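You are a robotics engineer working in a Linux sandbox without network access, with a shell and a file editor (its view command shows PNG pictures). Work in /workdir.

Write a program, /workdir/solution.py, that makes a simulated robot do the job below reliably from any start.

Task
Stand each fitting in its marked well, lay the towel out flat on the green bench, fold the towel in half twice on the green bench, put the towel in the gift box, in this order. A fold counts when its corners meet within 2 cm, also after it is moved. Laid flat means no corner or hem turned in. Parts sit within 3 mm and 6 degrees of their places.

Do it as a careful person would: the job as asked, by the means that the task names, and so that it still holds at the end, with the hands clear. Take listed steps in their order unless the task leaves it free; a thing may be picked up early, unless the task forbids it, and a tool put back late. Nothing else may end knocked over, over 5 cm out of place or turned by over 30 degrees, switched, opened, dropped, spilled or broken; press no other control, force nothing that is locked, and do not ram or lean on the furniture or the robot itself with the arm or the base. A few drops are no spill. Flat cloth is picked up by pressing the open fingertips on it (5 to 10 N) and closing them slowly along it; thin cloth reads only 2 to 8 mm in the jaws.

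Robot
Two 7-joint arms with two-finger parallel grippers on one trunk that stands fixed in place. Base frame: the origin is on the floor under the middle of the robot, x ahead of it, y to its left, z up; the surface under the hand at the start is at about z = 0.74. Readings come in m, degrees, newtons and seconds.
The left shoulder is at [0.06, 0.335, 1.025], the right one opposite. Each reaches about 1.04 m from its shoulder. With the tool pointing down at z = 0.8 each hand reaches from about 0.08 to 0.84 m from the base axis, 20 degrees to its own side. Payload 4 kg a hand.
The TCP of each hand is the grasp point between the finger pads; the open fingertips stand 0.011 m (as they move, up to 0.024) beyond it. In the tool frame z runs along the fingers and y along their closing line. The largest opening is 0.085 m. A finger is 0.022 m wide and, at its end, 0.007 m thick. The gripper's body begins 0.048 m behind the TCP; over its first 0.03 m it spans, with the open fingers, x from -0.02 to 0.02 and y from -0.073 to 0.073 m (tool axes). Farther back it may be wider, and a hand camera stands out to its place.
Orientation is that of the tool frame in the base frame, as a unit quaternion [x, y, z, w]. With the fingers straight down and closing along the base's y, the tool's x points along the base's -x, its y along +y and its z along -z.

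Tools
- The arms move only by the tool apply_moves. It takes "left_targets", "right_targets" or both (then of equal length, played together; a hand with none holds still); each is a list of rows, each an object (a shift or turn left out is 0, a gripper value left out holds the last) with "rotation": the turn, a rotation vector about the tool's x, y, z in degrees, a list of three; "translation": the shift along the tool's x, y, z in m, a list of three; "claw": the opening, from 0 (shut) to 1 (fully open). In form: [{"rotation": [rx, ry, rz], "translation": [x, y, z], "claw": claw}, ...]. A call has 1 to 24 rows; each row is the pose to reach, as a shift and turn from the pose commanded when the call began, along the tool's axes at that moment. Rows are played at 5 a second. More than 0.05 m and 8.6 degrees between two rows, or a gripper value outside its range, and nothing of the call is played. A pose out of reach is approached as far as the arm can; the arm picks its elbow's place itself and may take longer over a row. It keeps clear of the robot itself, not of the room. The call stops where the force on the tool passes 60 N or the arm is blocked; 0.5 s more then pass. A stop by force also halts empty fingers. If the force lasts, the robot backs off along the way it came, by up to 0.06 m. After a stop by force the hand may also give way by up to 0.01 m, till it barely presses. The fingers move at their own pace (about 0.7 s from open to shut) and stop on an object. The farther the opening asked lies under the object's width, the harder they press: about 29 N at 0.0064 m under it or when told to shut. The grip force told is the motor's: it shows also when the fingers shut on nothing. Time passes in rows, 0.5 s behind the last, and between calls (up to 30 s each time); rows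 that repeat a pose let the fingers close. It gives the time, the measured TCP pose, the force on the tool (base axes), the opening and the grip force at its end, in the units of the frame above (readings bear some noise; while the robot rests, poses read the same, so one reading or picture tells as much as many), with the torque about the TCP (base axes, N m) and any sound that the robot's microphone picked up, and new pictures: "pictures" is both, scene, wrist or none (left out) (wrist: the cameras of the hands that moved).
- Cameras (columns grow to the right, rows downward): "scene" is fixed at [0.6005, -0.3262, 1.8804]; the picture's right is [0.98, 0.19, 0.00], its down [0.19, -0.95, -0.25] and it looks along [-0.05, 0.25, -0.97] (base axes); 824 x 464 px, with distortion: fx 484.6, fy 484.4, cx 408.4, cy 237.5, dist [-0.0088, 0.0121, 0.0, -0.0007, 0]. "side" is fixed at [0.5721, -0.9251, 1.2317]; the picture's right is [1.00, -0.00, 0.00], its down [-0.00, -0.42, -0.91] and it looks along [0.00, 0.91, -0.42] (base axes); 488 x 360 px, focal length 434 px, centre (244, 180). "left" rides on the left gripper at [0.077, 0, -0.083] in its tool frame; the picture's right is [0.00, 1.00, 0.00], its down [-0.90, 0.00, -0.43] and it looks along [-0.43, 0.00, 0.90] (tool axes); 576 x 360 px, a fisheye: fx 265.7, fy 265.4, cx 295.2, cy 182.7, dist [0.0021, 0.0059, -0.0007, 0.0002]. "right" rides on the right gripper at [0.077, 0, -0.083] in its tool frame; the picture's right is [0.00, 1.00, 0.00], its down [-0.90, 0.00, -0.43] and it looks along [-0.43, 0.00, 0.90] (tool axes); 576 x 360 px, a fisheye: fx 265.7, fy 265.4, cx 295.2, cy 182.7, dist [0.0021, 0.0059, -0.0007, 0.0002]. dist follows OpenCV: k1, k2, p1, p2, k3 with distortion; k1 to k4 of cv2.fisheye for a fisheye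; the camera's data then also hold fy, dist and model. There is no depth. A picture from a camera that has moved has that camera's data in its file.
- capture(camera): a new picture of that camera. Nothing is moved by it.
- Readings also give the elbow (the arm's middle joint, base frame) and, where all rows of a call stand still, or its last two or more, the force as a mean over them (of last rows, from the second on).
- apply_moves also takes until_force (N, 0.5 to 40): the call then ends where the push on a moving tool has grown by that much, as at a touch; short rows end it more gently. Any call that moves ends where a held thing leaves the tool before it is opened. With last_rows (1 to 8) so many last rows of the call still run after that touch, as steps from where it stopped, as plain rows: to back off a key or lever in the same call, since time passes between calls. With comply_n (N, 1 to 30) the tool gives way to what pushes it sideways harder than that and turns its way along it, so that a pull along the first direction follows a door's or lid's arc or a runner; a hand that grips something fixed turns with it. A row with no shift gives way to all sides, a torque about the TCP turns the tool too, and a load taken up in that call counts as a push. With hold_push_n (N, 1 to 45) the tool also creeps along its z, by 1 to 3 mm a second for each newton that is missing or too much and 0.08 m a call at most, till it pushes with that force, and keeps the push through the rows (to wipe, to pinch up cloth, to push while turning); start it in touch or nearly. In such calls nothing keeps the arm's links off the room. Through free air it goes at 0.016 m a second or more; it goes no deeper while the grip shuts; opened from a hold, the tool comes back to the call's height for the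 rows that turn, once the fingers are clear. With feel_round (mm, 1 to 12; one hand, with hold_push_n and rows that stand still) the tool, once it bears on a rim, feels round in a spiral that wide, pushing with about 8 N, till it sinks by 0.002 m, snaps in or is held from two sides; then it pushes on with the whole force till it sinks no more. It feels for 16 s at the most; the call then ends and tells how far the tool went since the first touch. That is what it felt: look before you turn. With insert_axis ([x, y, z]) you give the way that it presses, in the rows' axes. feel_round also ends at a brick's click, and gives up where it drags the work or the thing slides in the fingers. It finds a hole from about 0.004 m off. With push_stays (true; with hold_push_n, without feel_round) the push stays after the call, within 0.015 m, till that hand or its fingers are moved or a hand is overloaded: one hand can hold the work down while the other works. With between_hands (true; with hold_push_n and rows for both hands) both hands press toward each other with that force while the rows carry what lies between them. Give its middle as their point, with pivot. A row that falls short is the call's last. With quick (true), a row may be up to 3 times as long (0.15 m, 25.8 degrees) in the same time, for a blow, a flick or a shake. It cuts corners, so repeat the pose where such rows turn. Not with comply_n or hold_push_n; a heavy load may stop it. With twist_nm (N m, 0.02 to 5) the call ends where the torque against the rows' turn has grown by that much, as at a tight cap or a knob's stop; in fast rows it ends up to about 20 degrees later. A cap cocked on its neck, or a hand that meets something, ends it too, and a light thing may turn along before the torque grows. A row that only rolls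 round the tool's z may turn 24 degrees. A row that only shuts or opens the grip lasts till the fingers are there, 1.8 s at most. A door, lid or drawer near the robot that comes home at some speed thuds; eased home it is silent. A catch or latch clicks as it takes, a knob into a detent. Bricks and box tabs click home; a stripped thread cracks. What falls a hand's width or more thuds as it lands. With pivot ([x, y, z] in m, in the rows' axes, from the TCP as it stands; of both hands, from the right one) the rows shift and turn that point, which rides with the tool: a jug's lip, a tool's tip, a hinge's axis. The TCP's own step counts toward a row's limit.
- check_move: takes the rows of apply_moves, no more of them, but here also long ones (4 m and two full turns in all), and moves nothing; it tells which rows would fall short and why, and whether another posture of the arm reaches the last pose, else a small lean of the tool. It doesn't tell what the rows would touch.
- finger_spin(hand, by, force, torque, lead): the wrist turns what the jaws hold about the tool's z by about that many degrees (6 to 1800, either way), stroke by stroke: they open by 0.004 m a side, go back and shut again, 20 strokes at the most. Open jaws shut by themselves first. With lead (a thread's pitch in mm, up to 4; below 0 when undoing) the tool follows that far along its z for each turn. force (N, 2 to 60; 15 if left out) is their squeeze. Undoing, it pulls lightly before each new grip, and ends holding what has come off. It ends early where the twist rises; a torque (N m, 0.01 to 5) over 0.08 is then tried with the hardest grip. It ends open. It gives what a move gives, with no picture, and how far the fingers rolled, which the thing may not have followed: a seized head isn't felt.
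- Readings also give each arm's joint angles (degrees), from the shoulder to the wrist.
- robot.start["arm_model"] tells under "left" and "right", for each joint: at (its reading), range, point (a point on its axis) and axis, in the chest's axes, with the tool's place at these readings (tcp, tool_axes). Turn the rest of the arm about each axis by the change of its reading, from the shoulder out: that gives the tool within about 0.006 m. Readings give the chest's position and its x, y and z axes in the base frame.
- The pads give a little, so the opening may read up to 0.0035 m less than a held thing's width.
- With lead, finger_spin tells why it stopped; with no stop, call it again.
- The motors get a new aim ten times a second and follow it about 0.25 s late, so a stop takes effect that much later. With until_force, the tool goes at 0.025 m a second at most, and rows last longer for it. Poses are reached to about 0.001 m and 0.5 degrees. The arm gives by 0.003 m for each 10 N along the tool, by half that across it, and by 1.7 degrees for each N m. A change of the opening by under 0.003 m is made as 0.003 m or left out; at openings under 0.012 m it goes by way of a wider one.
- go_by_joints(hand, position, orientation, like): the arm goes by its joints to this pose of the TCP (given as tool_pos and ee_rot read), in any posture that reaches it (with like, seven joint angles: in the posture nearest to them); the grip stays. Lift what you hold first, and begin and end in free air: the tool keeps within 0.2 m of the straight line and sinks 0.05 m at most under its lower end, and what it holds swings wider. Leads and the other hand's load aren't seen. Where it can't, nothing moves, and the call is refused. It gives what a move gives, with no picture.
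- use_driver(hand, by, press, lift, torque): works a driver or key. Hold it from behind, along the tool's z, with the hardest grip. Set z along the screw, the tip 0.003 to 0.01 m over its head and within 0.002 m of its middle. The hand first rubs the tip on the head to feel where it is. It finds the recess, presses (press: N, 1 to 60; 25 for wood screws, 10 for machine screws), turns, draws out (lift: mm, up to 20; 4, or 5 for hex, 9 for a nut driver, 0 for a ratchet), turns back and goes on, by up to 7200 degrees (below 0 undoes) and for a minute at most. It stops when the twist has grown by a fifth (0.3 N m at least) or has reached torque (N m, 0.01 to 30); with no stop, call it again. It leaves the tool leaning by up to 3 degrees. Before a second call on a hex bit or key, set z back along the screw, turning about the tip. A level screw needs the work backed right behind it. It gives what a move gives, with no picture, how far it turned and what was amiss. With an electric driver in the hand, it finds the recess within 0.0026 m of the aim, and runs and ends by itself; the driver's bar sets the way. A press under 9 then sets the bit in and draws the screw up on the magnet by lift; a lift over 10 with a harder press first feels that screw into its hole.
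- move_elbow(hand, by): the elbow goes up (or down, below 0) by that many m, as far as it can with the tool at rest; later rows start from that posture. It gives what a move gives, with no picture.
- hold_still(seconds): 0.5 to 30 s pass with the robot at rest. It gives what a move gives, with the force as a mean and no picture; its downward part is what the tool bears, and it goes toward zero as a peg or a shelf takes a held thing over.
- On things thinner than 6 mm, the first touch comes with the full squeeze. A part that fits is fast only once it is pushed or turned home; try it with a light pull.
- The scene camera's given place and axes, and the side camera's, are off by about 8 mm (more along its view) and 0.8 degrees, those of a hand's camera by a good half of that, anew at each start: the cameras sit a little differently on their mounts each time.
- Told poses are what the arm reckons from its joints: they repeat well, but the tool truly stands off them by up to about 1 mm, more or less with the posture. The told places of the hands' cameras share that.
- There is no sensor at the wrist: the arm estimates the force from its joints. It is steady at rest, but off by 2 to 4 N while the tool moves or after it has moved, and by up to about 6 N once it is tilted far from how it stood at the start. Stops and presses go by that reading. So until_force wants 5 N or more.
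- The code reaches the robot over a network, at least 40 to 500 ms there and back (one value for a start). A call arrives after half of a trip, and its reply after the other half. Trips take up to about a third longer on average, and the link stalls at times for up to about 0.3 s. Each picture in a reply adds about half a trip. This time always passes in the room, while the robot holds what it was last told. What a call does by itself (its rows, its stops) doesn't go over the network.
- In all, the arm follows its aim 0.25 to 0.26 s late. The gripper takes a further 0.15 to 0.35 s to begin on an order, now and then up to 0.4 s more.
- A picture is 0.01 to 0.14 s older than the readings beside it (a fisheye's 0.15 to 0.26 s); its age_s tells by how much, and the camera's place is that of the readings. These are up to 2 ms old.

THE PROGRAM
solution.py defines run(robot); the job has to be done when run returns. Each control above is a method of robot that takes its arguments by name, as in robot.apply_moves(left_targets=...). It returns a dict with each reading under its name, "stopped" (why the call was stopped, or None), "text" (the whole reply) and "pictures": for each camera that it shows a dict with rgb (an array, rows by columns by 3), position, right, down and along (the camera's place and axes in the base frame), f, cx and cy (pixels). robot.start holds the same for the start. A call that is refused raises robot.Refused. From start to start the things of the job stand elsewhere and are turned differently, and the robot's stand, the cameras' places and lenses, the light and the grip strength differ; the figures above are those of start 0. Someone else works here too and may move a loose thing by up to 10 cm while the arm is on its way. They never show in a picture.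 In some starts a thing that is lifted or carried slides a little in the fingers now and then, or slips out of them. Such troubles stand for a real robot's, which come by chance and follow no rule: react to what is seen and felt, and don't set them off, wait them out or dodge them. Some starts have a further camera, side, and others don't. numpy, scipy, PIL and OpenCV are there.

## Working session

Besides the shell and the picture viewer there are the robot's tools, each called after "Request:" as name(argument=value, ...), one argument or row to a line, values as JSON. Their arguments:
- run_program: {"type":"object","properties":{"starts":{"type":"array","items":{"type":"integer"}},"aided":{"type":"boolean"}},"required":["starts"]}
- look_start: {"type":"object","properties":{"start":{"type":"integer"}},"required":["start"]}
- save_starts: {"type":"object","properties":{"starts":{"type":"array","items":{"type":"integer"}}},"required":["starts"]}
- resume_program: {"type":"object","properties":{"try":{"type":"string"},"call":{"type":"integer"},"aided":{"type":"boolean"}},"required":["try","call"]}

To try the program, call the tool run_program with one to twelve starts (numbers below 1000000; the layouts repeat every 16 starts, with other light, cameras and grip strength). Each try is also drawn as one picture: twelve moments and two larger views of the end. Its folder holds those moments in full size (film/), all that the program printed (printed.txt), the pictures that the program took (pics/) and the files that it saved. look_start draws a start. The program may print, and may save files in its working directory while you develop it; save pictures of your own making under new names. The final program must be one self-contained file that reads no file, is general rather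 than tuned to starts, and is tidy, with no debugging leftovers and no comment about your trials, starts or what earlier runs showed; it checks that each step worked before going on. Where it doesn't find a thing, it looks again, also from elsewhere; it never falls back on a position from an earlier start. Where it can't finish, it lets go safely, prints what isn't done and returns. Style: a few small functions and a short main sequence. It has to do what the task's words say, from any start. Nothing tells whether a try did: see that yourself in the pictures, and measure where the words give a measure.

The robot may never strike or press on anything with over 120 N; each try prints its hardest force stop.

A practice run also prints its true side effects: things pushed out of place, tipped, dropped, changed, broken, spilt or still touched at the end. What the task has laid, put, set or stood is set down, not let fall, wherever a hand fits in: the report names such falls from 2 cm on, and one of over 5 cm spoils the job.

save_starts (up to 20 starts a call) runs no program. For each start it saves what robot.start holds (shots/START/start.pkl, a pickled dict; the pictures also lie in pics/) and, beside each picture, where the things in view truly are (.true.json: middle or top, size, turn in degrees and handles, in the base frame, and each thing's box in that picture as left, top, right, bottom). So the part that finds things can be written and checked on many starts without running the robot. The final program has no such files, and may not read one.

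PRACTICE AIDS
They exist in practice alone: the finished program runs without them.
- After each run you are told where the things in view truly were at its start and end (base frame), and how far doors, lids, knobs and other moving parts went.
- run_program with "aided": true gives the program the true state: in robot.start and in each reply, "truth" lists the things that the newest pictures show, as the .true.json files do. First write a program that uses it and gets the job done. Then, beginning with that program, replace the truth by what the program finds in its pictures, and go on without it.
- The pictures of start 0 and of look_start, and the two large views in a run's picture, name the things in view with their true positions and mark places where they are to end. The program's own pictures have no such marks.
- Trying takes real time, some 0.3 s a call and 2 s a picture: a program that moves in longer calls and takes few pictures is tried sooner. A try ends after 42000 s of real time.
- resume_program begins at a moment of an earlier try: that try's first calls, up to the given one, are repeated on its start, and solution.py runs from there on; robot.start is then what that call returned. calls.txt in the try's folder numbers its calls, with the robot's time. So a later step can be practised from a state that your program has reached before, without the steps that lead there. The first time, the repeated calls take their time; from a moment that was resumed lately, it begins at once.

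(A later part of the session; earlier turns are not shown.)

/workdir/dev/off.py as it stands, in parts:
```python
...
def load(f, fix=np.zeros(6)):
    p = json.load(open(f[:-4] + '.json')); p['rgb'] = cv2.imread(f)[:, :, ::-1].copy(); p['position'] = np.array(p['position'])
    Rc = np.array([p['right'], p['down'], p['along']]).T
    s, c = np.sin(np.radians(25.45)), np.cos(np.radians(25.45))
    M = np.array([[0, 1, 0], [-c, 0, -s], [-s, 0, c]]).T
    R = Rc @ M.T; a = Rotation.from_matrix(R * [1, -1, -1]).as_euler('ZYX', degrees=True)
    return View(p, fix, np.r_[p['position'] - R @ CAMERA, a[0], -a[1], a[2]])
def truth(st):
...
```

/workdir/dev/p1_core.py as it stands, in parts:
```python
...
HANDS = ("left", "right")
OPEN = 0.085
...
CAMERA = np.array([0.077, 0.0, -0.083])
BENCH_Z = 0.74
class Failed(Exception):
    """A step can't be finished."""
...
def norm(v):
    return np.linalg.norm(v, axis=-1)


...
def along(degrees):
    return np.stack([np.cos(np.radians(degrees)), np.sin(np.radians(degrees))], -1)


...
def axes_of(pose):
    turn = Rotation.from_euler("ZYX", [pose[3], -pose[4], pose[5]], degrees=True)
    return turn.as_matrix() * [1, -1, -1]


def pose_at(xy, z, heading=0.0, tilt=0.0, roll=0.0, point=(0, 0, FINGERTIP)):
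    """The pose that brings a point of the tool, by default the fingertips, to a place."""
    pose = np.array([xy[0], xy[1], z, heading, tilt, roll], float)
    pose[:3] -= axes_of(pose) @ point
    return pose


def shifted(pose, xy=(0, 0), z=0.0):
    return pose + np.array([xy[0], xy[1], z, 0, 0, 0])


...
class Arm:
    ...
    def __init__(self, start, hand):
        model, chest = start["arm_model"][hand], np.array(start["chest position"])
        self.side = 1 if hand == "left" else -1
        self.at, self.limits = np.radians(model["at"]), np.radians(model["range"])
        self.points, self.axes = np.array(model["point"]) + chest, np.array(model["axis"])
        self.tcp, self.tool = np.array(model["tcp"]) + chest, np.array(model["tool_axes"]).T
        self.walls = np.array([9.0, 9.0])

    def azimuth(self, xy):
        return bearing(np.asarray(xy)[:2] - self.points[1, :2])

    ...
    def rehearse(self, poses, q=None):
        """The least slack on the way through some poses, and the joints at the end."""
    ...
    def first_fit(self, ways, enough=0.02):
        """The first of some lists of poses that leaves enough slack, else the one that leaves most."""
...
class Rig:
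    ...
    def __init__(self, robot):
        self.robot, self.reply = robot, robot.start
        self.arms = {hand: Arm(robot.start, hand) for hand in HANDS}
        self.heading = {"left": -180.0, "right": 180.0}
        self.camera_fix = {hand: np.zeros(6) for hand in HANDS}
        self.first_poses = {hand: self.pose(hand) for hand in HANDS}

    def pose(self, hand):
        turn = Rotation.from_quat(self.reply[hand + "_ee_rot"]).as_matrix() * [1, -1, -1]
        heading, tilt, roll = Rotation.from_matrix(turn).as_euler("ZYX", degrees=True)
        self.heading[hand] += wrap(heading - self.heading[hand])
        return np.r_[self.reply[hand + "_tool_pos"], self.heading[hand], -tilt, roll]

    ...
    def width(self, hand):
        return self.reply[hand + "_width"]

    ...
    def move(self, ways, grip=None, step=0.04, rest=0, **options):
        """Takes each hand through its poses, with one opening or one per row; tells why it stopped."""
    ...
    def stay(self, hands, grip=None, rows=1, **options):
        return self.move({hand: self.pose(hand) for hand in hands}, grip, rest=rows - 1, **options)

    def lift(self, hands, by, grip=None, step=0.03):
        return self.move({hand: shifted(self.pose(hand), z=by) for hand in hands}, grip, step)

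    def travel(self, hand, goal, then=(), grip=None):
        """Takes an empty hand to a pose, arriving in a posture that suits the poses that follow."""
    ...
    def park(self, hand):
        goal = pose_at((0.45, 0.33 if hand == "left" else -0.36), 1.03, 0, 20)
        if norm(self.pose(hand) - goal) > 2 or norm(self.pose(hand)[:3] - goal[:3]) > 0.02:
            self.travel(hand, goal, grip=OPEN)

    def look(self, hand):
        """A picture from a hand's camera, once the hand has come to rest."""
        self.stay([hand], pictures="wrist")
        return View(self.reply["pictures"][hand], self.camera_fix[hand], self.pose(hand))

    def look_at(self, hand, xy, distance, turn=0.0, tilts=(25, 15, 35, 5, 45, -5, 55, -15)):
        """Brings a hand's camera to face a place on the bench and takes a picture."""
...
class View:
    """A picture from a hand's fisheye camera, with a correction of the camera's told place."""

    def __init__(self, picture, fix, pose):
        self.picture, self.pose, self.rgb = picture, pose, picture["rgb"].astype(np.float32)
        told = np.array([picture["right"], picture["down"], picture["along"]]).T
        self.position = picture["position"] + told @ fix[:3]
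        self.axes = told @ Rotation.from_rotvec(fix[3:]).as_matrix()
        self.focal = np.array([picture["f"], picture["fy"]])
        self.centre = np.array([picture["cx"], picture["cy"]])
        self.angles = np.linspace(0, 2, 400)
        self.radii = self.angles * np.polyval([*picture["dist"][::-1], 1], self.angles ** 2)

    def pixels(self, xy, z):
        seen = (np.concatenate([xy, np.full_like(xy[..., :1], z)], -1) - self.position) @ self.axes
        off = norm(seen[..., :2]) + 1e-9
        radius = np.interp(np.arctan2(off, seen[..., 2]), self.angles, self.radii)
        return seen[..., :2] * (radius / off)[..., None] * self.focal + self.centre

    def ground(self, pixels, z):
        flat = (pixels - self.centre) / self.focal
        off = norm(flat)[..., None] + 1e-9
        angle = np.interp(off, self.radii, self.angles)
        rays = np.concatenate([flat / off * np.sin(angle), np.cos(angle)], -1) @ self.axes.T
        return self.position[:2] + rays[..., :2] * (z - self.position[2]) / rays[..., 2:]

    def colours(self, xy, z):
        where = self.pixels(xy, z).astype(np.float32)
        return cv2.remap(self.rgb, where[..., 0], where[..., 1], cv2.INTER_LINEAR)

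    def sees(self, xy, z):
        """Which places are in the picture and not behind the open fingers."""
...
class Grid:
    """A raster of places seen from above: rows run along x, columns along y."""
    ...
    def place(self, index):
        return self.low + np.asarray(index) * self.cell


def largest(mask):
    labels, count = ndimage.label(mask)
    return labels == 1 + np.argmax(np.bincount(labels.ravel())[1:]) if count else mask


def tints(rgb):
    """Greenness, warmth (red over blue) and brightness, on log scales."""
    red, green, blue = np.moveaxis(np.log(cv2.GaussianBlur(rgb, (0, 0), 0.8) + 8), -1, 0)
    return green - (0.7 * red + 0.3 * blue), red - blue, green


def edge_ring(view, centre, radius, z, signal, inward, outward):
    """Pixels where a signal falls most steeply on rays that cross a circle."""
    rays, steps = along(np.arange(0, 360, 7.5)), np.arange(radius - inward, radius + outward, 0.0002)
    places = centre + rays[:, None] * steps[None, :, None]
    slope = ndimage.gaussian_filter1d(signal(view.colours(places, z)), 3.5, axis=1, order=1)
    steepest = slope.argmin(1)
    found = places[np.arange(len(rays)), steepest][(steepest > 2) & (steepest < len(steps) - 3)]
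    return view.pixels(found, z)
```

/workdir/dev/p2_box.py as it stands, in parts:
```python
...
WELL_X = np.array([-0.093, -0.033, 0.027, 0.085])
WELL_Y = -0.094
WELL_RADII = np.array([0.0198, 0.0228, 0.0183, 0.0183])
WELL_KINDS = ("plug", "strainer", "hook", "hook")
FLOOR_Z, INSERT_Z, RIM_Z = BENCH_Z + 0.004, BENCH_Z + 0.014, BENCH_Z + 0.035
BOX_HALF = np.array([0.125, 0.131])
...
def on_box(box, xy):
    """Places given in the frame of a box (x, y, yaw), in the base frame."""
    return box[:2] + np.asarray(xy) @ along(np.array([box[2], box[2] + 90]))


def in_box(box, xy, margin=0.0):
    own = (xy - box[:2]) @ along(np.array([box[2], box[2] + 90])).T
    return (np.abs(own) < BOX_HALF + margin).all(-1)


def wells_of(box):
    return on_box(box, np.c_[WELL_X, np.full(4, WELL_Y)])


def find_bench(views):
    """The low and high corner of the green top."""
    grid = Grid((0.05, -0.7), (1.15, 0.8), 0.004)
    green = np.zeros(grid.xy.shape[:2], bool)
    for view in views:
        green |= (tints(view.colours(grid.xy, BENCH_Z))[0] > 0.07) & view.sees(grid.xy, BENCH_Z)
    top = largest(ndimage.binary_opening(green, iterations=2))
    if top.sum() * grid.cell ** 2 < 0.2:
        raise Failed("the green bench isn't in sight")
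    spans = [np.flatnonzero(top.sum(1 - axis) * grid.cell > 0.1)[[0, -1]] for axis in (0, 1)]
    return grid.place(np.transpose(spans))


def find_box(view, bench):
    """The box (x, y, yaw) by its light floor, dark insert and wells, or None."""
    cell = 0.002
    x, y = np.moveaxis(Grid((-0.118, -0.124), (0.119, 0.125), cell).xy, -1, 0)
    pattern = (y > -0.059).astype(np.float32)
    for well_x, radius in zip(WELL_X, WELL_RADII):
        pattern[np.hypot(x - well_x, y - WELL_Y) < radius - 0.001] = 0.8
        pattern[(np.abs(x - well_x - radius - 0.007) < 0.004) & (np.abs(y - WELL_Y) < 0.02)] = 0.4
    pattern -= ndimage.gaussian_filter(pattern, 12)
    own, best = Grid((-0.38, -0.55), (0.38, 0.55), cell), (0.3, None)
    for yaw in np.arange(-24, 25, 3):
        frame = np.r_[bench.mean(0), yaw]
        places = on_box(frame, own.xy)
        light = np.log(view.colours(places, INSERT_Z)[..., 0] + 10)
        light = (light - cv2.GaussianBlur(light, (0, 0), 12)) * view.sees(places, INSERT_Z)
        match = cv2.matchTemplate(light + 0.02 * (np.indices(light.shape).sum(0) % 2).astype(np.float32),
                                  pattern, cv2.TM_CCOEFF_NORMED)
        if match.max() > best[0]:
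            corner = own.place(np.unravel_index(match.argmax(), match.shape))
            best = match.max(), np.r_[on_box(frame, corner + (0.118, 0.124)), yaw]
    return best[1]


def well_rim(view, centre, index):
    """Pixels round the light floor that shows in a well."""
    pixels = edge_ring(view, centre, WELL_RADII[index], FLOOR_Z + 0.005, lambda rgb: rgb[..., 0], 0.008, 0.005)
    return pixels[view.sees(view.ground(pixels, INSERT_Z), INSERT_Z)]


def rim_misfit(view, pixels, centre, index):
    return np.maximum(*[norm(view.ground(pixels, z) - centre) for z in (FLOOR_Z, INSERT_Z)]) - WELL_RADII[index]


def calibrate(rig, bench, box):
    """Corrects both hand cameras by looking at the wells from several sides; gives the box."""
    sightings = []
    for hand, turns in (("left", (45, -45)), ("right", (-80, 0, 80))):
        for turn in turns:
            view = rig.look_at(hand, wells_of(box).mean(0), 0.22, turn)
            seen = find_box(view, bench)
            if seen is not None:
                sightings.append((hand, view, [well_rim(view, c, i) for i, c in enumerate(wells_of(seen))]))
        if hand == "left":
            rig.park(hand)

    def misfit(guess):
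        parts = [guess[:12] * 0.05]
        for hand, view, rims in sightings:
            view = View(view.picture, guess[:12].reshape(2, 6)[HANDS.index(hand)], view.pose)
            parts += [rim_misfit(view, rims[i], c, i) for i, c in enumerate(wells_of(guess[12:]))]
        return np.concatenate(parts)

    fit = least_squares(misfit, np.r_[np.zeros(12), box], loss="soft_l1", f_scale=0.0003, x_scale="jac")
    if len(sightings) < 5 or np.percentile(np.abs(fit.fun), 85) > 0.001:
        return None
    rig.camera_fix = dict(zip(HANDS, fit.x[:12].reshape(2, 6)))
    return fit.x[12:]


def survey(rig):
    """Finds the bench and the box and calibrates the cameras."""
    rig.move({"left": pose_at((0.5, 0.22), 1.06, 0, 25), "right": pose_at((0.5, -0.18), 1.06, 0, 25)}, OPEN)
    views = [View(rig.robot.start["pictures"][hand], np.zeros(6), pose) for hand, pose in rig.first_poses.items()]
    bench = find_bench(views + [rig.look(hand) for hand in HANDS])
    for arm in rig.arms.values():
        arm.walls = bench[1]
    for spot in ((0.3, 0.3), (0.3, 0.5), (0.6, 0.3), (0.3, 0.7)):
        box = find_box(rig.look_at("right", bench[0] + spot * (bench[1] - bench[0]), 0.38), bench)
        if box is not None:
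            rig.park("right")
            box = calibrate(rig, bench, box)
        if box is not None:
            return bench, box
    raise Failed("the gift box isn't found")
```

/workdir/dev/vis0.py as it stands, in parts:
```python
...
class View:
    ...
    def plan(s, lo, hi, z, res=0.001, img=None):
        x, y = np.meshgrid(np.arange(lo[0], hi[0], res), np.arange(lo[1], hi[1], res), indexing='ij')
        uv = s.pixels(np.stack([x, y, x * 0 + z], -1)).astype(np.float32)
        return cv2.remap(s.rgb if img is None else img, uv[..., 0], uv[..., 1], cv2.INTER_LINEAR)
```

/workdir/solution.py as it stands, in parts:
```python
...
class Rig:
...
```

View /tmp/a.png

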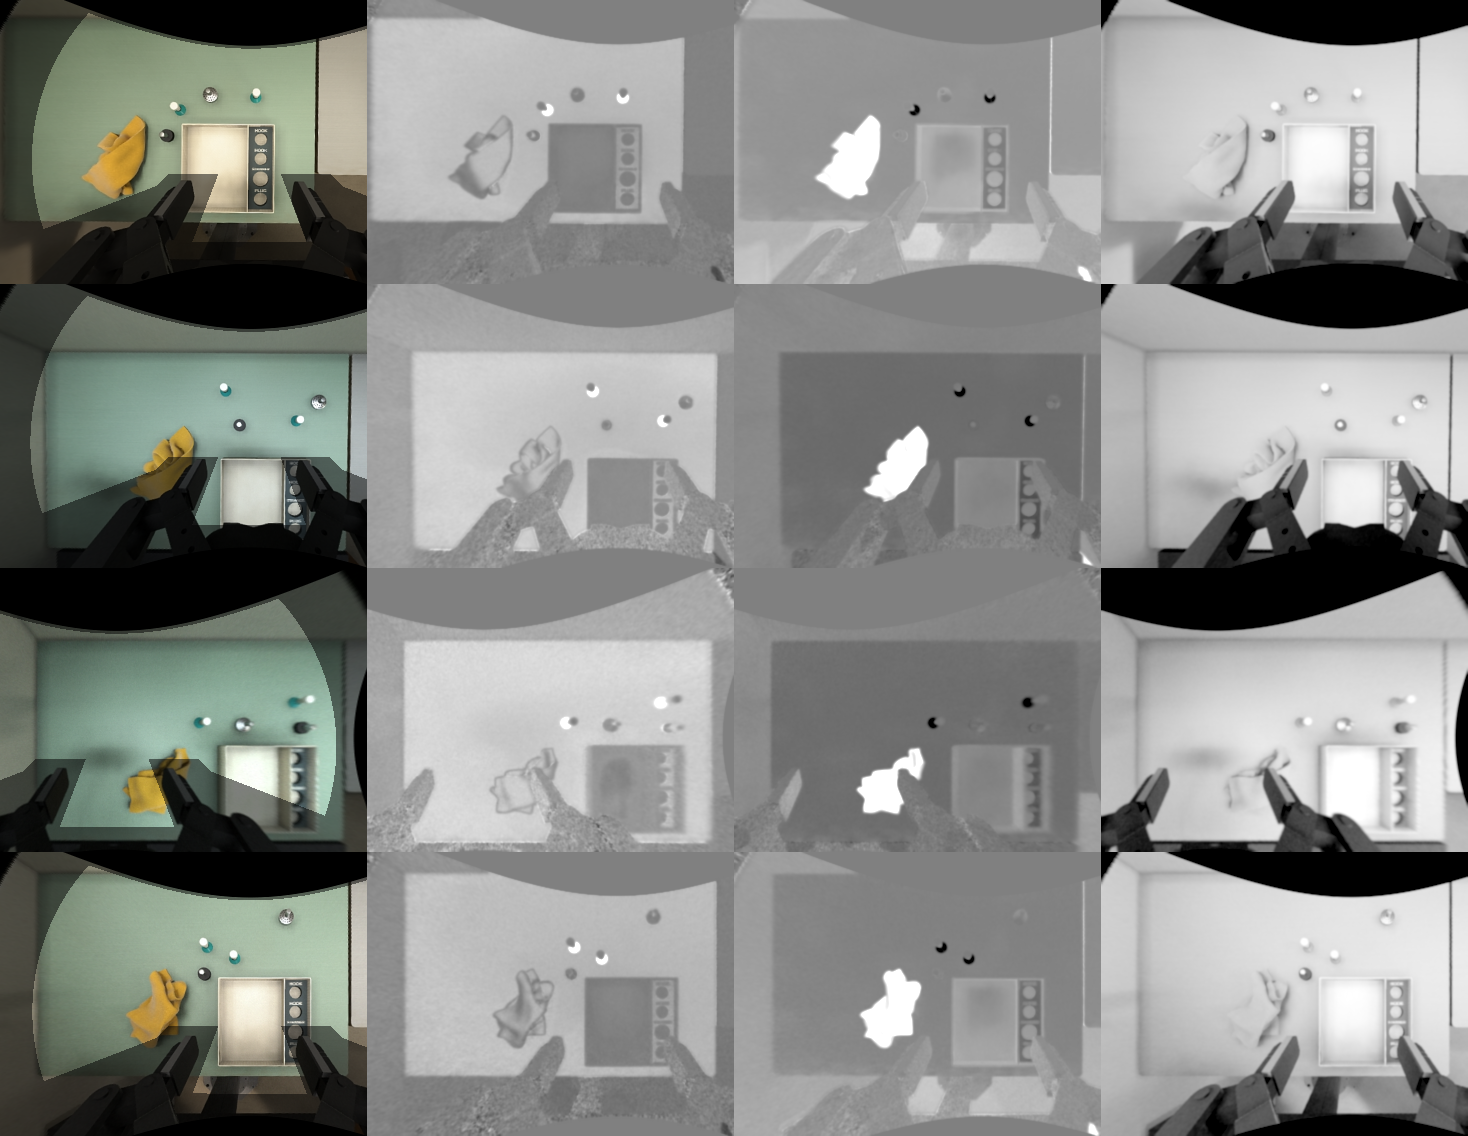

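```bash
cd /workdir; python3 - <<'EOF'
import re
s=open('dev/p2_box.py').read()
s=s.replace('''        green |= (tints(view.colours(grid.xy, BENCH_Z))[0] > 0.07) & view.sees(grid.xy, BENCH_Z)
''','''        greenness, _, _ = view.tints(grid.xy, BENCH_Z)
        green |= (greenness > -0.06) & view.sees(grid.xy, BENCH_Z)
''')
a=s.index('def find_box'); b=s.index('def well_rim')
s=s[:a]+'''def box_pattern(cell):
    """How the box looks from above: a light floor beside a dark insert with wells and labels."""
    x, y = np.moveaxis(Grid((-0.118, -0.124), (0.119, 0.125), cell).xy, -1, 0)
    pattern = (y > -0.059).astype(np.float32)
    for well_x, radius in zip(WELL_X, WELL_RADII):
        pattern[np.hypot(x - well_x, y - WELL_Y) < radius - 0.001] = 0.8
        pattern[(np.abs(x - well_x - radius - 0.007) < 0.004) & (np.abs(y - WELL_Y) < 0.02)] = 0.4
    return pattern - cv2.GaussianBlur(pattern, (0, 0), 8)


def find_box(view, near, within=0.13):
    """The box (x, y, yaw) near a guess of it, or None."""
    own = Grid(-BOX_HALF - within, BOX_HALF + within, 0.002)
    pattern, best = box_pattern(own.cell), (0.55, None)
    for yaw in near[2] + np.arange(-18, 19, 3):
        frame = np.r_[near[:2], yaw]
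        places = on_box(frame, own.xy)
        light = np.log(view.colours(places, INSERT_Z)[..., 0] + 10)
        seen = view.sees(places, INSERT_Z).astype(np.float32)
        level = cv2.GaussianBlur(light * seen, (0, 0), 8) / (cv2.GaussianBlur(seen, (0, 0), 8) + 1e-3)
        detail = (light - level) * seen
        energy = cv2.matchTemplate(detail ** 2, np.ones_like(pattern), cv2.TM_CCORR)
        match = cv2.matchTemplate(detail, pattern, cv2.TM_CCORR) / np.sqrt((energy + 30) * (pattern ** 2).sum())
        if match.max() > best[0]:
            corner = own.place(np.unravel_index(match.argmax(), match.shape))
            best = match.max(), np.r_[on_box(frame, corner + (0.118, 0.124)), yaw]
    global SCORE; SCORE = best[0]
    return best[1]


'''+s[b:]
s=s.replace("def calibrate(rig, bench, box)","def calibrate(rig, box)").replace("seen = find_box(view, bench)","seen = find_box(view, box, 0.03)")
a=s.index('def survey')
s=s[:a]+'''def survey(rig):
    """Finds the bench and the box and calibrates the cameras."""
    rig.move({"left": pose_at((0.5, 0.22), 1.05, 0, 25), "right": pose_at((0.5, -0.18), 1.05, 0, 25)}, OPEN)
    views = [rig.look(hand) for hand in HANDS]
    bench = find_bench(views)
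    for arm in rig.arms.values():
        arm.walls = bench[1]
    for share in ((0.25, 0.25), (0.3, 0.45), (0.6, 0.3), (0.25, 0.25)):
        spot = bench[0] + share * (bench[1] - bench[0])
        views.append(rig.look_at("right", spot, 0.4))
        box = find_box(views[-1], np.r_[spot, 0], 0.2)
        if box is not None:
            rig.park("right")
            box = calibrate(rig, box)
        if box is not None:
            return find_bench([View(v.picture, rig.camera_fix[v.hand], v.pose) for v in views]), box
    raise Failed("the gift box isn't found")
'''
s=s.replace("View(v.picture, rig.camera_fix[v.hand], v.pose)","v.corrected(rig.camera_fix[v.hand])")
s=s.replace("View(view.picture, guess[:12].reshape(2, 6)[HANDS.index(hand)], view.pose)","view.corrected(guess[:12].reshape(2, 6)[HANDS.index(view.hand)])")
s=s.replace("sightings.append((hand, view,","sightings.append((view,").replace("for hand, view, rims in sightings","for view, rims in sightings")
open('dev/p2_box.py','w').write(s)
s=open('dev/p1_core.py').read()
s=s.replace("        self.first_poses = {hand: self.pose(hand) for hand in HANDS}\n","")
s=s.replace('View(self.reply["pictures"][hand], self.camera_fix[hand], self.pose(hand))','View(hand, self.reply["pictures"][hand], self.pose(hand), self.camera_fix[hand])')
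s=s.replace('''    def __init__(self, picture, fix, pose):
        self.picture, self.pose, self.rgb = picture, pose, picture["rgb"].astype(np.float32)
''','''    def __init__(self, hand, picture, pose, fix):
        self.hand, self.picture, self.pose, self.rgb = hand, picture, pose, picture["rgb"]
''')
s=s.replace('''    def pixels(self''','''    def corrected(self, fix):
        return View(self.hand, self.picture, self.pose, fix)

    def pixels(self''')
s=s.replace('''        return cv2.remap(self.rgb, where[..., 0], where[..., 1], cv2.INTER_LINEAR)
''','''        return cv2.remap(self.rgb.astype(np.float32), where[..., 0], where[..., 1], cv2.INTER_LINEAR)

    def tints(self, xy, z):
        """Greenness, warmth and brightness at some places, as log ratios to those of the bench."""
        picture = tints_of(self.rgb[::4, ::4]).reshape(3, -1)
        plain = picture[:, (picture[2] > 3.5) & (picture[1] < 0.6)]
        greenest = plain[0] > np.percentile(plain[0], 92) - 0.04
        return tints_of(self.colours(xy, z)) - np.median(plain[:, greenest], axis=1)[:, None, None]
''')
a=s.index('def tints(rgb)'); b=s.index('def edge_ring')
s=s[:a]+'''def tints_of(rgb):
    red, green, blue = np.moveaxis(np.log(cv2.GaussianBlur(rgb.astype(np.float32), (0, 0), 0.8) + 8), -1, 0)
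    return np.array([green - 0.7 * red - 0.3 * blue, red - blue, green])


'''+s[b:]
open('dev/p1_core.py','w').write(s)
s=open('dev/off.py').read()
s=s.replace("View(p, fix, np.r_[p['position'] - R @ CAMERA, a[0], -a[1], a[2]])","View('left' if 'left' in f else 'right', p, np.r_[p['position'] - R @ CAMERA, a[0], -a[1], a[2]], fix)")
open('dev/off.py','w').write(s)
EOF
cat > dev/p3_fit.py <<'EOF'


# ---------------------------------------------------------------- fittings

FOOT_RADIUS = {"plug": 0.019, "strainer": 0.022, "hook": 0.0175}
FOOT_HEIGHT = {"plug": 0.012, "strainer": 0.010, "hook": 0.002}
GRIP_HEIGHT = {"plug": 0.028, "strainer": 0.029, "hook": 0.032}
PAD = (0, 0, 0.017)
CARRY = 0.046


def find_fittings(view, bench, box):
    """The kind and rough place of each fitting that stands loose on the bench."""
    grid, z = Grid(bench[0] + 0.012, bench[1] - 0.012, 0.0015), BENCH_Z + 0.012
    greenness, warmth, light = view.tints(grid.xy, z)
    blocked = ~view.sees(grid.xy, z) | in_box(box, grid.xy, 0.003) | ndimage.binary_dilation(warmth > 0.6, iterations=4)
    blocked |= in_box(box, view.position[:2] + (grid.xy - view.position[:2])
                      * (view.position[2] - RIM_Z) / (view.position[2] - z), 0.003)
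    teal = (greenness > 0.12) & (warmth < -0.2)
    odd = ((greenness < -0.06) | teal | (light < -1.0)) & ~blocked
    odd = ndimage.binary_fill_holes(ndimage.binary_closing(odd, iterations=2))
    labels, count = ndimage.label(ndimage.binary_opening(odd, iterations=4))
    found = []
    for blob in (labels == label for label in range(1, count + 1)):
        if 0.0004 < blob.sum() * grid.cell ** 2 < 0.004:
            if teal[blob].mean() > 0.08:
                found.append(("hook", (grid.xy[blob].mean(0) + grid.xy[blob & teal].mean(0)) / 2))
            else:
                found.append(("plug" if (light[blob] < -0.6).mean() > 0.45 else "strainer", grid.xy[blob].mean(0)))
    return found


def centre_of(view, kind, guess):
    """The exact middle of a fitting's round foot in a picture from above, or None."""
    z, radius = BENCH_Z + FOOT_HEIGHT[kind], FOOT_RADIUS[kind]

    def unlike_bench(rgb):
        shade = np.log(rgb + 8) - np.log(rgb[:, -8:].mean(1, keepdims=True) + 8)
        return np.tanh(2 * np.abs(shade.mean(-1)) + 6 * norm(shade - shade.mean(-1, keepdims=True)))

    for span in (0.009, 0.005, 0.003):
        edge = view.ground(edge_ring(view, guess, radius, z, unlike_bench, span, span + 0.002), z)
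        if len(edge) < 20:
            return None
        fit = least_squares(lambda c: norm(edge - c[:2]) - c[2], np.r_[guess, radius], loss="cauchy", f_scale=0.0005)
        guess = fit.x[:2]
    global FIT; FIT = (fit.x[2], np.median(np.abs(fit.fun)))
    return guess if abs(fit.x[2] - radius) < 0.0015 and np.median(np.abs(fit.fun)) < 0.0007 else None
EOF
cat > /tmp/t.py <<'EOF'
exec(open('/workdir/dev/off.py').read())
FX={7:[4.64,0.79,1.13,-3.15,4.87,-8.15],14:[2.42,-1.98,1.62,-1.39,1.57,-7.62],2:[-5.23,-0.45,-2.09,-0.28,3.86,-2.58],5:[0]*6}
N={'plug':'bath plug','strainer':'drain strainer','hook':'suction hook'}
for st in FX:
    T=truth(st); fs=sorted(glob.glob(f'/workdir/runs/003_start{st}/pics/*_right.png')); fl=sorted(glob.glob(f'/workdir/runs/003_start{st}/pics/*_left.png'))
    b0=T['green bench_top']+[[-.3,-.465],[.3,.465]]; box=np.r_[T['gift box'][0],0]; fx=np.array(FX[st])/1000
    print(st,((find_bench([load(fs[1]),load(fl[1])])-b0)*1000).round().ravel())
    for f in fs[:6]+fl[2:]:
        t=time.time(); b=find_box(load(f),box+[.01,.01,0],0.03); print(b is not None and ((b-box)*[1000,1000,1]).round(),'%.2f'%SCORE,end=' ')
    print('%.2f'%(time.time()-t))
    for f in [fs[1]]+fs[6:10]:
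        v=load(f,fx)
        for k,c in find_fittings(v,b0,box):
            e=c-T[N[k]]; e=e[norm(e).argmin()]; print('  ',k,(e*1000).round(),end='')
            if norm(v.position[:2]-c)<0.045 and f!=fs[1]:
                c2=centre_of(v,k,c); print('->',c2 is not None and ((c2-c+e)*1000).round(1),np.array(FIT)*1000,end='')
        print()
EOF
python3 /tmp/t.py
```

```text
7 [ -9. -19.   7.   3.]
[-3. -3.  0.] 0.79 [3. 9. 0.] 0.82 [1. 7. 0.] 0.73 [-5.  5.  0.] 0.75 [5. 3. 0.] 0.63 [3. 9. 0.] 0.76 [-1. -3.  0.] 0.70 [5. 1. 0.] 0.67 0.13
   plug [-1. -3.]   hook [-3. -5.]   hook [-5.  0.]   strainer [-1. -1.]
   strainer [-291.  313.]   plug [-0. -0.]-> [-0.2 -0. ] [19.2021  0.1739]   hook [-4.  2.]   strainer [-1. -2.]
   strainer [-0.  1.]-> [-0.5  0.6] [22.1483  0.1907]
   plug [ 5. -9.]   hook [4. 2.]-> [-0.5 -0.6] [18.2496  0.1401]
   plug [ 13. -15.]   strainer [-54. 125.]   hook [  4. -14.]   hook [4. 1.]-> [-1.1  0.6] [18.4369  0.1458]   strainer [-0.  0.]
14 [-17. -11.   7.  15.]
[-1. -1.  0.] 0.80 False 0.55 [-3.  5.  0.] 0.72 [-3.  1.  0.] 0.75 [1. 5. 0.] 0.66 [-1.  5.  0.] 0.80 [-1.  7.  0.] 0.70 [-5.  5.  0.] 0.78 0.12
   plug [-2. -1.]   hook [-6. -1.]   hook [-5. -2.]   strainer [-2.  2.]
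   plug [ 1. -1.]-> [ 0.9 -0.8] [19.2775  0.1166]   hook [-4.  2.]
   strainer [ 1. -1.]-> [-0.1 -1.2] [22.3517  0.1197]
   plug [ 4. -1.]   hook [5. 1.]-> [ 0.7 -0.7] [18.2457  0.1266]   strainer [-0.  4.]
   hook [4. 1.]-> [-0.3 -0.3] [18.2805  0.1793]   hook [ 0. -4.]   strainer [-2.  4.]
2 [ 33. -15.   9.   7.]
[1. 5. 0.] 0.59 False 0.55 [ 1. -3.  0.] 0.77 [ 1. -3.  0.] 0.77 [-3.  1.  0.] 0.60 [ 1. -3.  0.] 0.80 [1. 5. 0.] 0.68 [-1.  5.  0.] 0.68 0.13
   plug [ 1. -0.]   strainer [-0. -1.]   hook [ 1. -7.]   hook [-1.  4.]
   plug [-1. -0.]-> [2.1 0. ] [19.1376  0.2004]   strainer [ 2. -8.]   hook [  3. -21.]   hook [-3. -1.]-> [1.4 0.5] [18.2545  0.1567]
   strainer [1. 0.]-> [0.7 0.1] [22.232   0.2258]   hook [ 2. -5.]   hook [-2. 13.]   strainer [  75. -190.]
   hook [5. 4.]-> [1.  0.7] [18.2791  0.1547]
   plug [11.  0.]   hook [  9. -22.]   hook [6. 1.]-> [ 1.3 -0.1] [18.3373  0.1921]
5 [ 37. -11.  69.  15.]
False 0.55 False 0.55 [9. 1. 0.] 0.64 [5. 3. 0.] 0.60 False 0.55 [ 7. -1.  0.] 0.71 [3. 1. 0.] 0.68 [3. 5. 0.] 0.71 0.13
   plug [ 6. -4.]   hook [4. 5.]   strainer [1. 2.]   hook [ 1. -7.]
   plug [6. 0.]-> [6.6 0.5] [18.2529  0.1202]   strainer [-2. 17.]   hook [-2. -4.]
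   hook [ 12. -11.]   plug [  79. -244.]-> False [21.0384  0.1432]   hook [  7. -33.]
   hook [11.  3.]-> [6.8 0.5] [17.3419  0.171 ]
   plug [ 11. -21.]   hook [11. -0.]-> [ 6.3 -1.1] [17.3086  0.1983]   strainer [2. 2.]   hook [ -0. -26.]   strainer [ 44. 300.]
```

```bash
cd /workdir; python3 - <<'EOF'
s=open('dev/p2_box.py').read()
a=s.index('def find_bench'); b=s.index('def box_pattern')
s=s[:a]+'''def find_bench(views):
    """The low and high corner of the green top."""
    grid = Grid((0.05, -0.7), (1.15, 0.8), 0.004)
    seen = np.array([view.sees(grid.xy, BENCH_Z) for view in views])
    green = np.array([view.tints(grid.xy, BENCH_Z)[0] > -0.05 for view in views])
    top = largest(ndimage.binary_opening((green & seen).sum(0) > seen.sum(0) * 0.5, iterations=2))
    if top.sum() * grid.cell ** 2 < 0.2:
        raise Failed("the green bench isn't in sight")
    spans = []
    for other in (1, 0):
        across = seen.any(0) & (top.sum(1 - other, keepdims=True) * grid.cell > 0.2)
        spans.append(np.flatnonzero(top.sum(other) > 0.4 * across.sum(other) + 5)[[0, -1]])
    return grid.place(np.transpose(spans))


'''+s[b:]
s=s.replace("(0.55, None)","(0.45, None)")
open('dev/p2_box.py','w').write(s)
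s=open('dev/p3_fit.py').read()
s=s.replace('"hook": 0.002}','"hook": 0.005}')
s=s.replace("    blocked = ~view.sees(grid.xy, z) | in_box","    unseen = ndimage.binary_dilation(~view.sees(grid.xy, z), iterations=2)\n    blocked = in_box")
s=s.replace("< 0.004:\n            if teal","< 0.004 and not unseen[blob].any():\n            if teal")
s+='''

def holding(kind, xy, foot_z, heading, tilt):
    """The pose in which the pads hold a fitting by its peg."""
    return pose_at(xy, foot_z + GRIP_HEIGHT[kind], heading, tilt, point=PAD)


def plan_carry(rig, kind, place, well):
    """A hand and its poses: looking at the fitting, gripping, lifted, before the well, over it, in it."""
    def ways(arm):
        for swing in (0, -30, 30, -60, 60, -90, 90, -120, 120, -150, 150):
            for tilt in (25, 35, 15, 45):
                first, second = arm.azimuth(place), arm.azimuth(well) + swing
                yield [pose_at(place, BENCH_Z + 0.18, first, tilt, point=CAMERA),
                       holding(kind, place, BENCH_Z, first, tilt),
                       holding(kind, place, BENCH_Z + CARRY, first, tilt),
                       holding(kind, well - 0.05 * along(second), BENCH_Z + CARRY, second, tilt),
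                       holding(kind, well, BENCH_Z + CARRY, second, tilt),
                       holding(kind, well, FLOOR_Z, second, tilt)]

    plans = []
    for hand in ("right", "left"):
        plans.append((*rig.arms[hand].first_fit(ways(rig.arms[hand])), hand))
        if plans[-1][0] >= 0.02:
            break
    slack, poses, hand = max(plans, key=lambda plan: plan[0])
    if slack < 0:
        raise Failed(f"the {kind} is out of reach")
    return hand, poses


def pick_fitting(rig, bench, box, kind, place, well):
    """Grips and lifts a fitting, following it if it was moved; gives the hand and its poses, or None."""
    for _ in range(4):
        hand, poses = plan_carry(rig, kind, place, well)
        rig.park(HANDS[hand == "left"])
        rig.travel(hand, poses[0], poses[1:], OPEN)
        view = rig.look(hand)
        near = [xy for name, xy in find_fittings(view, bench, box) if name == kind and norm(xy - place) < 0.15]
        if not near:
            return None
        place = min(near, key=lambda xy: norm(xy - place))
        if norm(place - view.position[:2]) < 0.02:
            break
    centre = centre_of(view, kind, place)
    if centre is None:
        return None
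    poses[1:3] = [holding(kind, centre, BENCH_Z + up, *poses[1][3:5]) for up in (0, CARRY)]
    rig.move({hand: [shifted(poses[1], z=0.03)]}, 0.042, rest=1)
    if not rig.move({hand: poses[1]}, step=0.005, until_force=8):
        rig.move({hand: poses[1]})
        rig.stay([hand], [0.03, 0.02, 0.0], rows=3)
        poses[1] = rig.pose(hand)
        if 0.007 < rig.width(hand) < 0.026 and not rig.move({hand: poses[2]}, step=0.015):
            return hand, poses
    let_go(rig, hand)
    return None


def let_go(rig, hand):
    rig.stay([hand], 0.04)
    rig.lift([hand], 0.06)


def well_centre(view, box, index):
    """The middle of a well in a picture from above, or None."""
    centre = wells_of(box)[index]
    for _ in range(2):
        rim = well_rim(view, centre, index)
        if len(rim) < 20:
            return None
        fit = least_squares(lambda c: rim_misfit(view, rim, c, index), centre, loss="cauchy", f_scale=0.0004)
        centre = fit.x
    return centre if np.median(np.abs(fit.fun)) < 0.0006 else None


def seat_fitting(rig, hand, seated):
    """Lowers a held fitting into its well, feeling for the well if it meets the rim."""
    rig.move({hand: shifted(seated, z=0.013)}, step=0.015)
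    rig.move({hand: shifted(seated, z=0.012)})
    rig.move({hand: shifted(seated, z=-0.002)}, step=0.002, until_force=6)
    if rig.pose(hand)[2] > seated[2] + 0.004:
        down = axes_of(rig.pose(hand)).T @ [0, 0, -1]
        rig.stay([hand], rows=5, hold_push_n=8, feel_round=6, insert_axis=down.tolist())
    return rig.pose(hand)[2] < seated[2] + 0.004 and rig.width(hand) > 0.007


def stand_fitting(rig, bench, box, index, place):
    """Takes the fitting at a place to a well; tells whether it went in."""
    kind, well = WELL_KINDS[index], wells_of(box)[index]
    picked = pick_fitting(rig, bench, box, kind, place, well)
    if picked is None:
        return False
    hand, (_, gripped, lifted, before, over, seated) = picked
    if not rig.move({hand: before}, step=0.03):
        centre = well_centre(rig.look(hand), box, index)
        print("well", None if centre is None else (centre - well) * 1000)
        if centre is not None and not rig.move({hand: shifted(over, centre - well)}, step=0.02):
            if seat_fitting(rig, hand, shifted(seated, centre - well)):
                let_go(rig, hand)
                return True
    if rig.width(hand) > 0.007:
        here = rig.pose(hand)
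        rig.move({hand: [shifted(here, z=lifted[2] - here[2]), lifted, shifted(gripped, z=0.012)]}, step=0.025)
        rig.move({hand: shifted(gripped, z=-0.002)}, step=0.002, until_force=6)
    let_go(rig, hand)
    return False


def search_fittings(rig, bench, box, kind):
    """Looks over the bench, from one place after another, till fittings of a kind are seen."""
    for hand, share in (("right", (0.68, 0.3)), ("left", (0.6, 0.6)), ("right", (0.4, 0.15)), ("left", (0.3, 0.7))):
        rig.park(HANDS[hand == "left"])
        found = find_fittings(rig.look_at(hand, bench[0] + share * (bench[1] - bench[0]), 0.36), bench, box)
        if any(name == kind for name, _ in found):
            return found
    return []


def stand_fittings(rig, bench, box):
    known = []
    for index, kind in enumerate(WELL_KINDS):
        for _ in range(5):
            if not any(name == kind for name, _ in known):
                known = search_fittings(rig, bench, box, kind)
            which = [i for i, (name, _) in enumerate(known) if name == kind]
            if which and stand_fitting(rig, bench, box, index, known.pop(which[0])[1]):
                break
            known = []
        else:
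            raise Failed(f"the {kind} isn't in its well")
'''
open('dev/p3_fit.py','w').write(s)
EOF
cat > dev/shim.py <<'EOF'


# ---- development shim
import time, pickle, os, sys, builtins
np.set_printoptions(precision=4, suppress=True, linewidth=200)
LOG = open('log.txt', 'w')
def print(*a): builtins.print(*a, file=LOG, flush=True)
class Spy:
    def __init__(s, robot): s.r = robot; s.start = robot.start; s.Refused = robot.Refused; s.n = 0; s.log = []; s.truth = robot.start.get('truth'); s.lastT = None
    def __getattr__(s, name):
        f = getattr(s.r, name)
        def call(**kw):
            t = time.time(); s.n += 1
            try: L = f(**kw)
            except s.Refused as e: print(s.n, name, 'REFUSED', e); raise
            fr = sys._getframe(1); who = []
            while fr and fr.f_code.co_name != 'run': who.append(fr.f_code.co_name); fr = fr.f_back
            who = [w for w in who if w not in ('move', 'stay')][:2]
            o = []
            for h in HANDS:
                if h + '_targets' in kw or kw.get('hand') == h:
                    a = Rotation.from_matrix(Rotation.from_quat(L[h + '_ee_rot']).as_matrix() * [1, -1, -1]).as_euler('ZYX', degrees=True) * [1, -1, 1]
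                    o.append('%s %.4f %.4f %.4f h%.0f t%.0f r%.0f w%.1f F%.0f,%.0f,%.0f' % (h[0].upper(), *L[h + '_tool_pos'], *a, L[h + '_width'] * 1000, *L[h + '_ft_force']))
            print(s.n, '%.0fs(%.0f)' % (L.get('clock', 0), time.time() - t), '<'.join(who), *o, '!' + L['stopped'][15:75] if L['stopped'] else '', 'PIC' if L.get('pictures') else '')
            if 'feel_round' in kw: print('   ', L['text'].splitlines()[-2:])
            for c, p in (L.get('pictures') or {}).items():
                os.makedirs('v', exist_ok=True); cv2.imwrite('v/%03d_%s.png' % (s.n, c), p['rgb'][..., ::-1])
                import json; json.dump({k: np.array(v).tolist() for k, v in p.items() if k != 'rgb'}, open('v/%03d_%s.json' % (s.n, c), 'w'))
            if L.get('truth'):
                s.truth = L['truth'] + [x for x in s.truth or [] if x['name'] not in [y['name'] for y in L['truth']]]
                for x in L['truth']:
                    if x['name'] == 'towel' and x['own_corners'] != s.lastT: s.lastT = x['own_corners']; print('      T', str(x['own_corners']).replace('0.', '.').replace(', ', ' '), x['lies_open'], x['top_z'])
            s.log.append((s.n, {k: v for k, v in L.items() if k not in ('pictures', 'text')}))
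            return L
        return call
def begin(robot):
    spy = Spy(robot); rig = Rig(spy); return spy, rig
def save_state(rig, name, **kw):
    pickle.dump(dict(arms={h: a.__dict__ for h, a in rig.arms.items()}, fix=rig.camera_fix, heading=dict(rig.heading), call=rig.robot.n, reply={k: v for k, v in rig.reply.items() if k != 'pictures'}, **kw), open(name + '.pkl', 'wb'))
    print('STATE', name, rig.robot.n)
EOF
cat > dev/e4.py <<'EOF'
def run(robot):
    spy, rig = begin(robot)
    try:
        bench, box = survey(rig)
        print('bench', bench.ravel(), 'box', box, 'fix', rig.camera_fix)
        stand_fittings(rig, bench, box)
        rig.look_at('right', wells_of(box).mean(0), 0.25)
        for h in HANDS: rig.park(h)
        save_state(rig, 'fit', bench=bench, box=box)
    except Failed as e:
        builtins.print('FAILED', e); print('FAILED', e)
    pickle.dump(spy.log, open('log.pkl', 'wb'))
EOF
cat > dev/mk.sh <<'EOF'
#!/bin/bash
cd /workdir; cat dev/p[0-9]_*.py dev/shim.py $1 > solution.py; python3 -m py_compile solution.py; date
EOF
chmod +x dev/mk.sh; dev/mk.sh dev/e4.py
cat > /tmp/t2.py <<'EOF'
exec(open('/workdir/dev/off.py').read())
class R: pass
N={'plug':'bath plug','strainer':'drain strainer','hook':'suction hook'}
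for st in (2,5,7,14,1,6):
    r=R(); r.start=pickle.load(open(f'/workdir/shots/{st}/start.pkl','rb')); rig=Rig(r); T=truth(st); box=np.r_[T['gift box'][0],0]
    for a in rig.arms.values(): a.walls=T['green bench_top'][0]+[.3,.465]
    for i,k in enumerate(WELL_KINDS):
        t=time.time(); h,p=plan_carry(rig,k,T[N[k]][i==3 and -1],wells_of(box)[i]); print(st,k,h,p[1][3:5].round(),p[-1][3:5].round(),'%.3f %.1fs'%(rig.arms[h].rehearse(p)[0],time.time()-t))
EOF
python3 /tmp/t2.py; python3 /tmp/t.py | grep "^[0-9]"
```

```text
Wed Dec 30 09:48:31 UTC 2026
7 [-1. -7. 19. -1.]
14 [-13.  -7.  11.  11.]
2 [ 33. -15.   5.  -5.]
5 [37. -7. 13. -5.]Traceback (most recent call last):
  File "/tmp/t2.py", line 8, in <module>
    t=time.time(); h,p=plan_carry(rig,k,T[N[k]][i==3 and -1],wells_of(box)[i]); print(st,k,h,p[1][3:5].round(),p[-1][3:5].round(),'%.3f %.1fs'%(rig.arms[h].rehearse(p)[0],time.time()-t))
                       ~~~~~~~~~~^^^^^^^^^^^^^^^^^^^^^^^^^^^^^^^^^^^^^^^^^^^^^
  File "/workdir/dev/p3_fit.py", line 72, in plan_carry
    plans.append((*rig.arms[hand].first_fit(ways(rig.arms[hand])), hand))
                   ~~~~~~~~~~~~~~~~~~~~~~~~^^^^^^^^^^^^^^^^^^^^^^
  File "/workdir/dev/p1_core.py", line 141, in first_fit
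    for way in ways:
               ^^^^
  File "/workdir/dev/p3_fit.py", line 62, in ways
    first, second = arm.azimuth(place), arm.azimuth(well) + swing
                    ~~~~~~~~~~~^^^^^^^
  File "/workdir/dev/p1_core.py", line 84, in azimuth
    return bearing(np.asarray(xy)[:2] - self.points[1, :2])
  File "/workdir/dev/p1_core.py", line 38, in bearing
    return np.degrees(np.arctan2(v[1], v[0]))
                                 ~^^^
IndexError: index 1 is out of bounds for axis 0 with size 0
```

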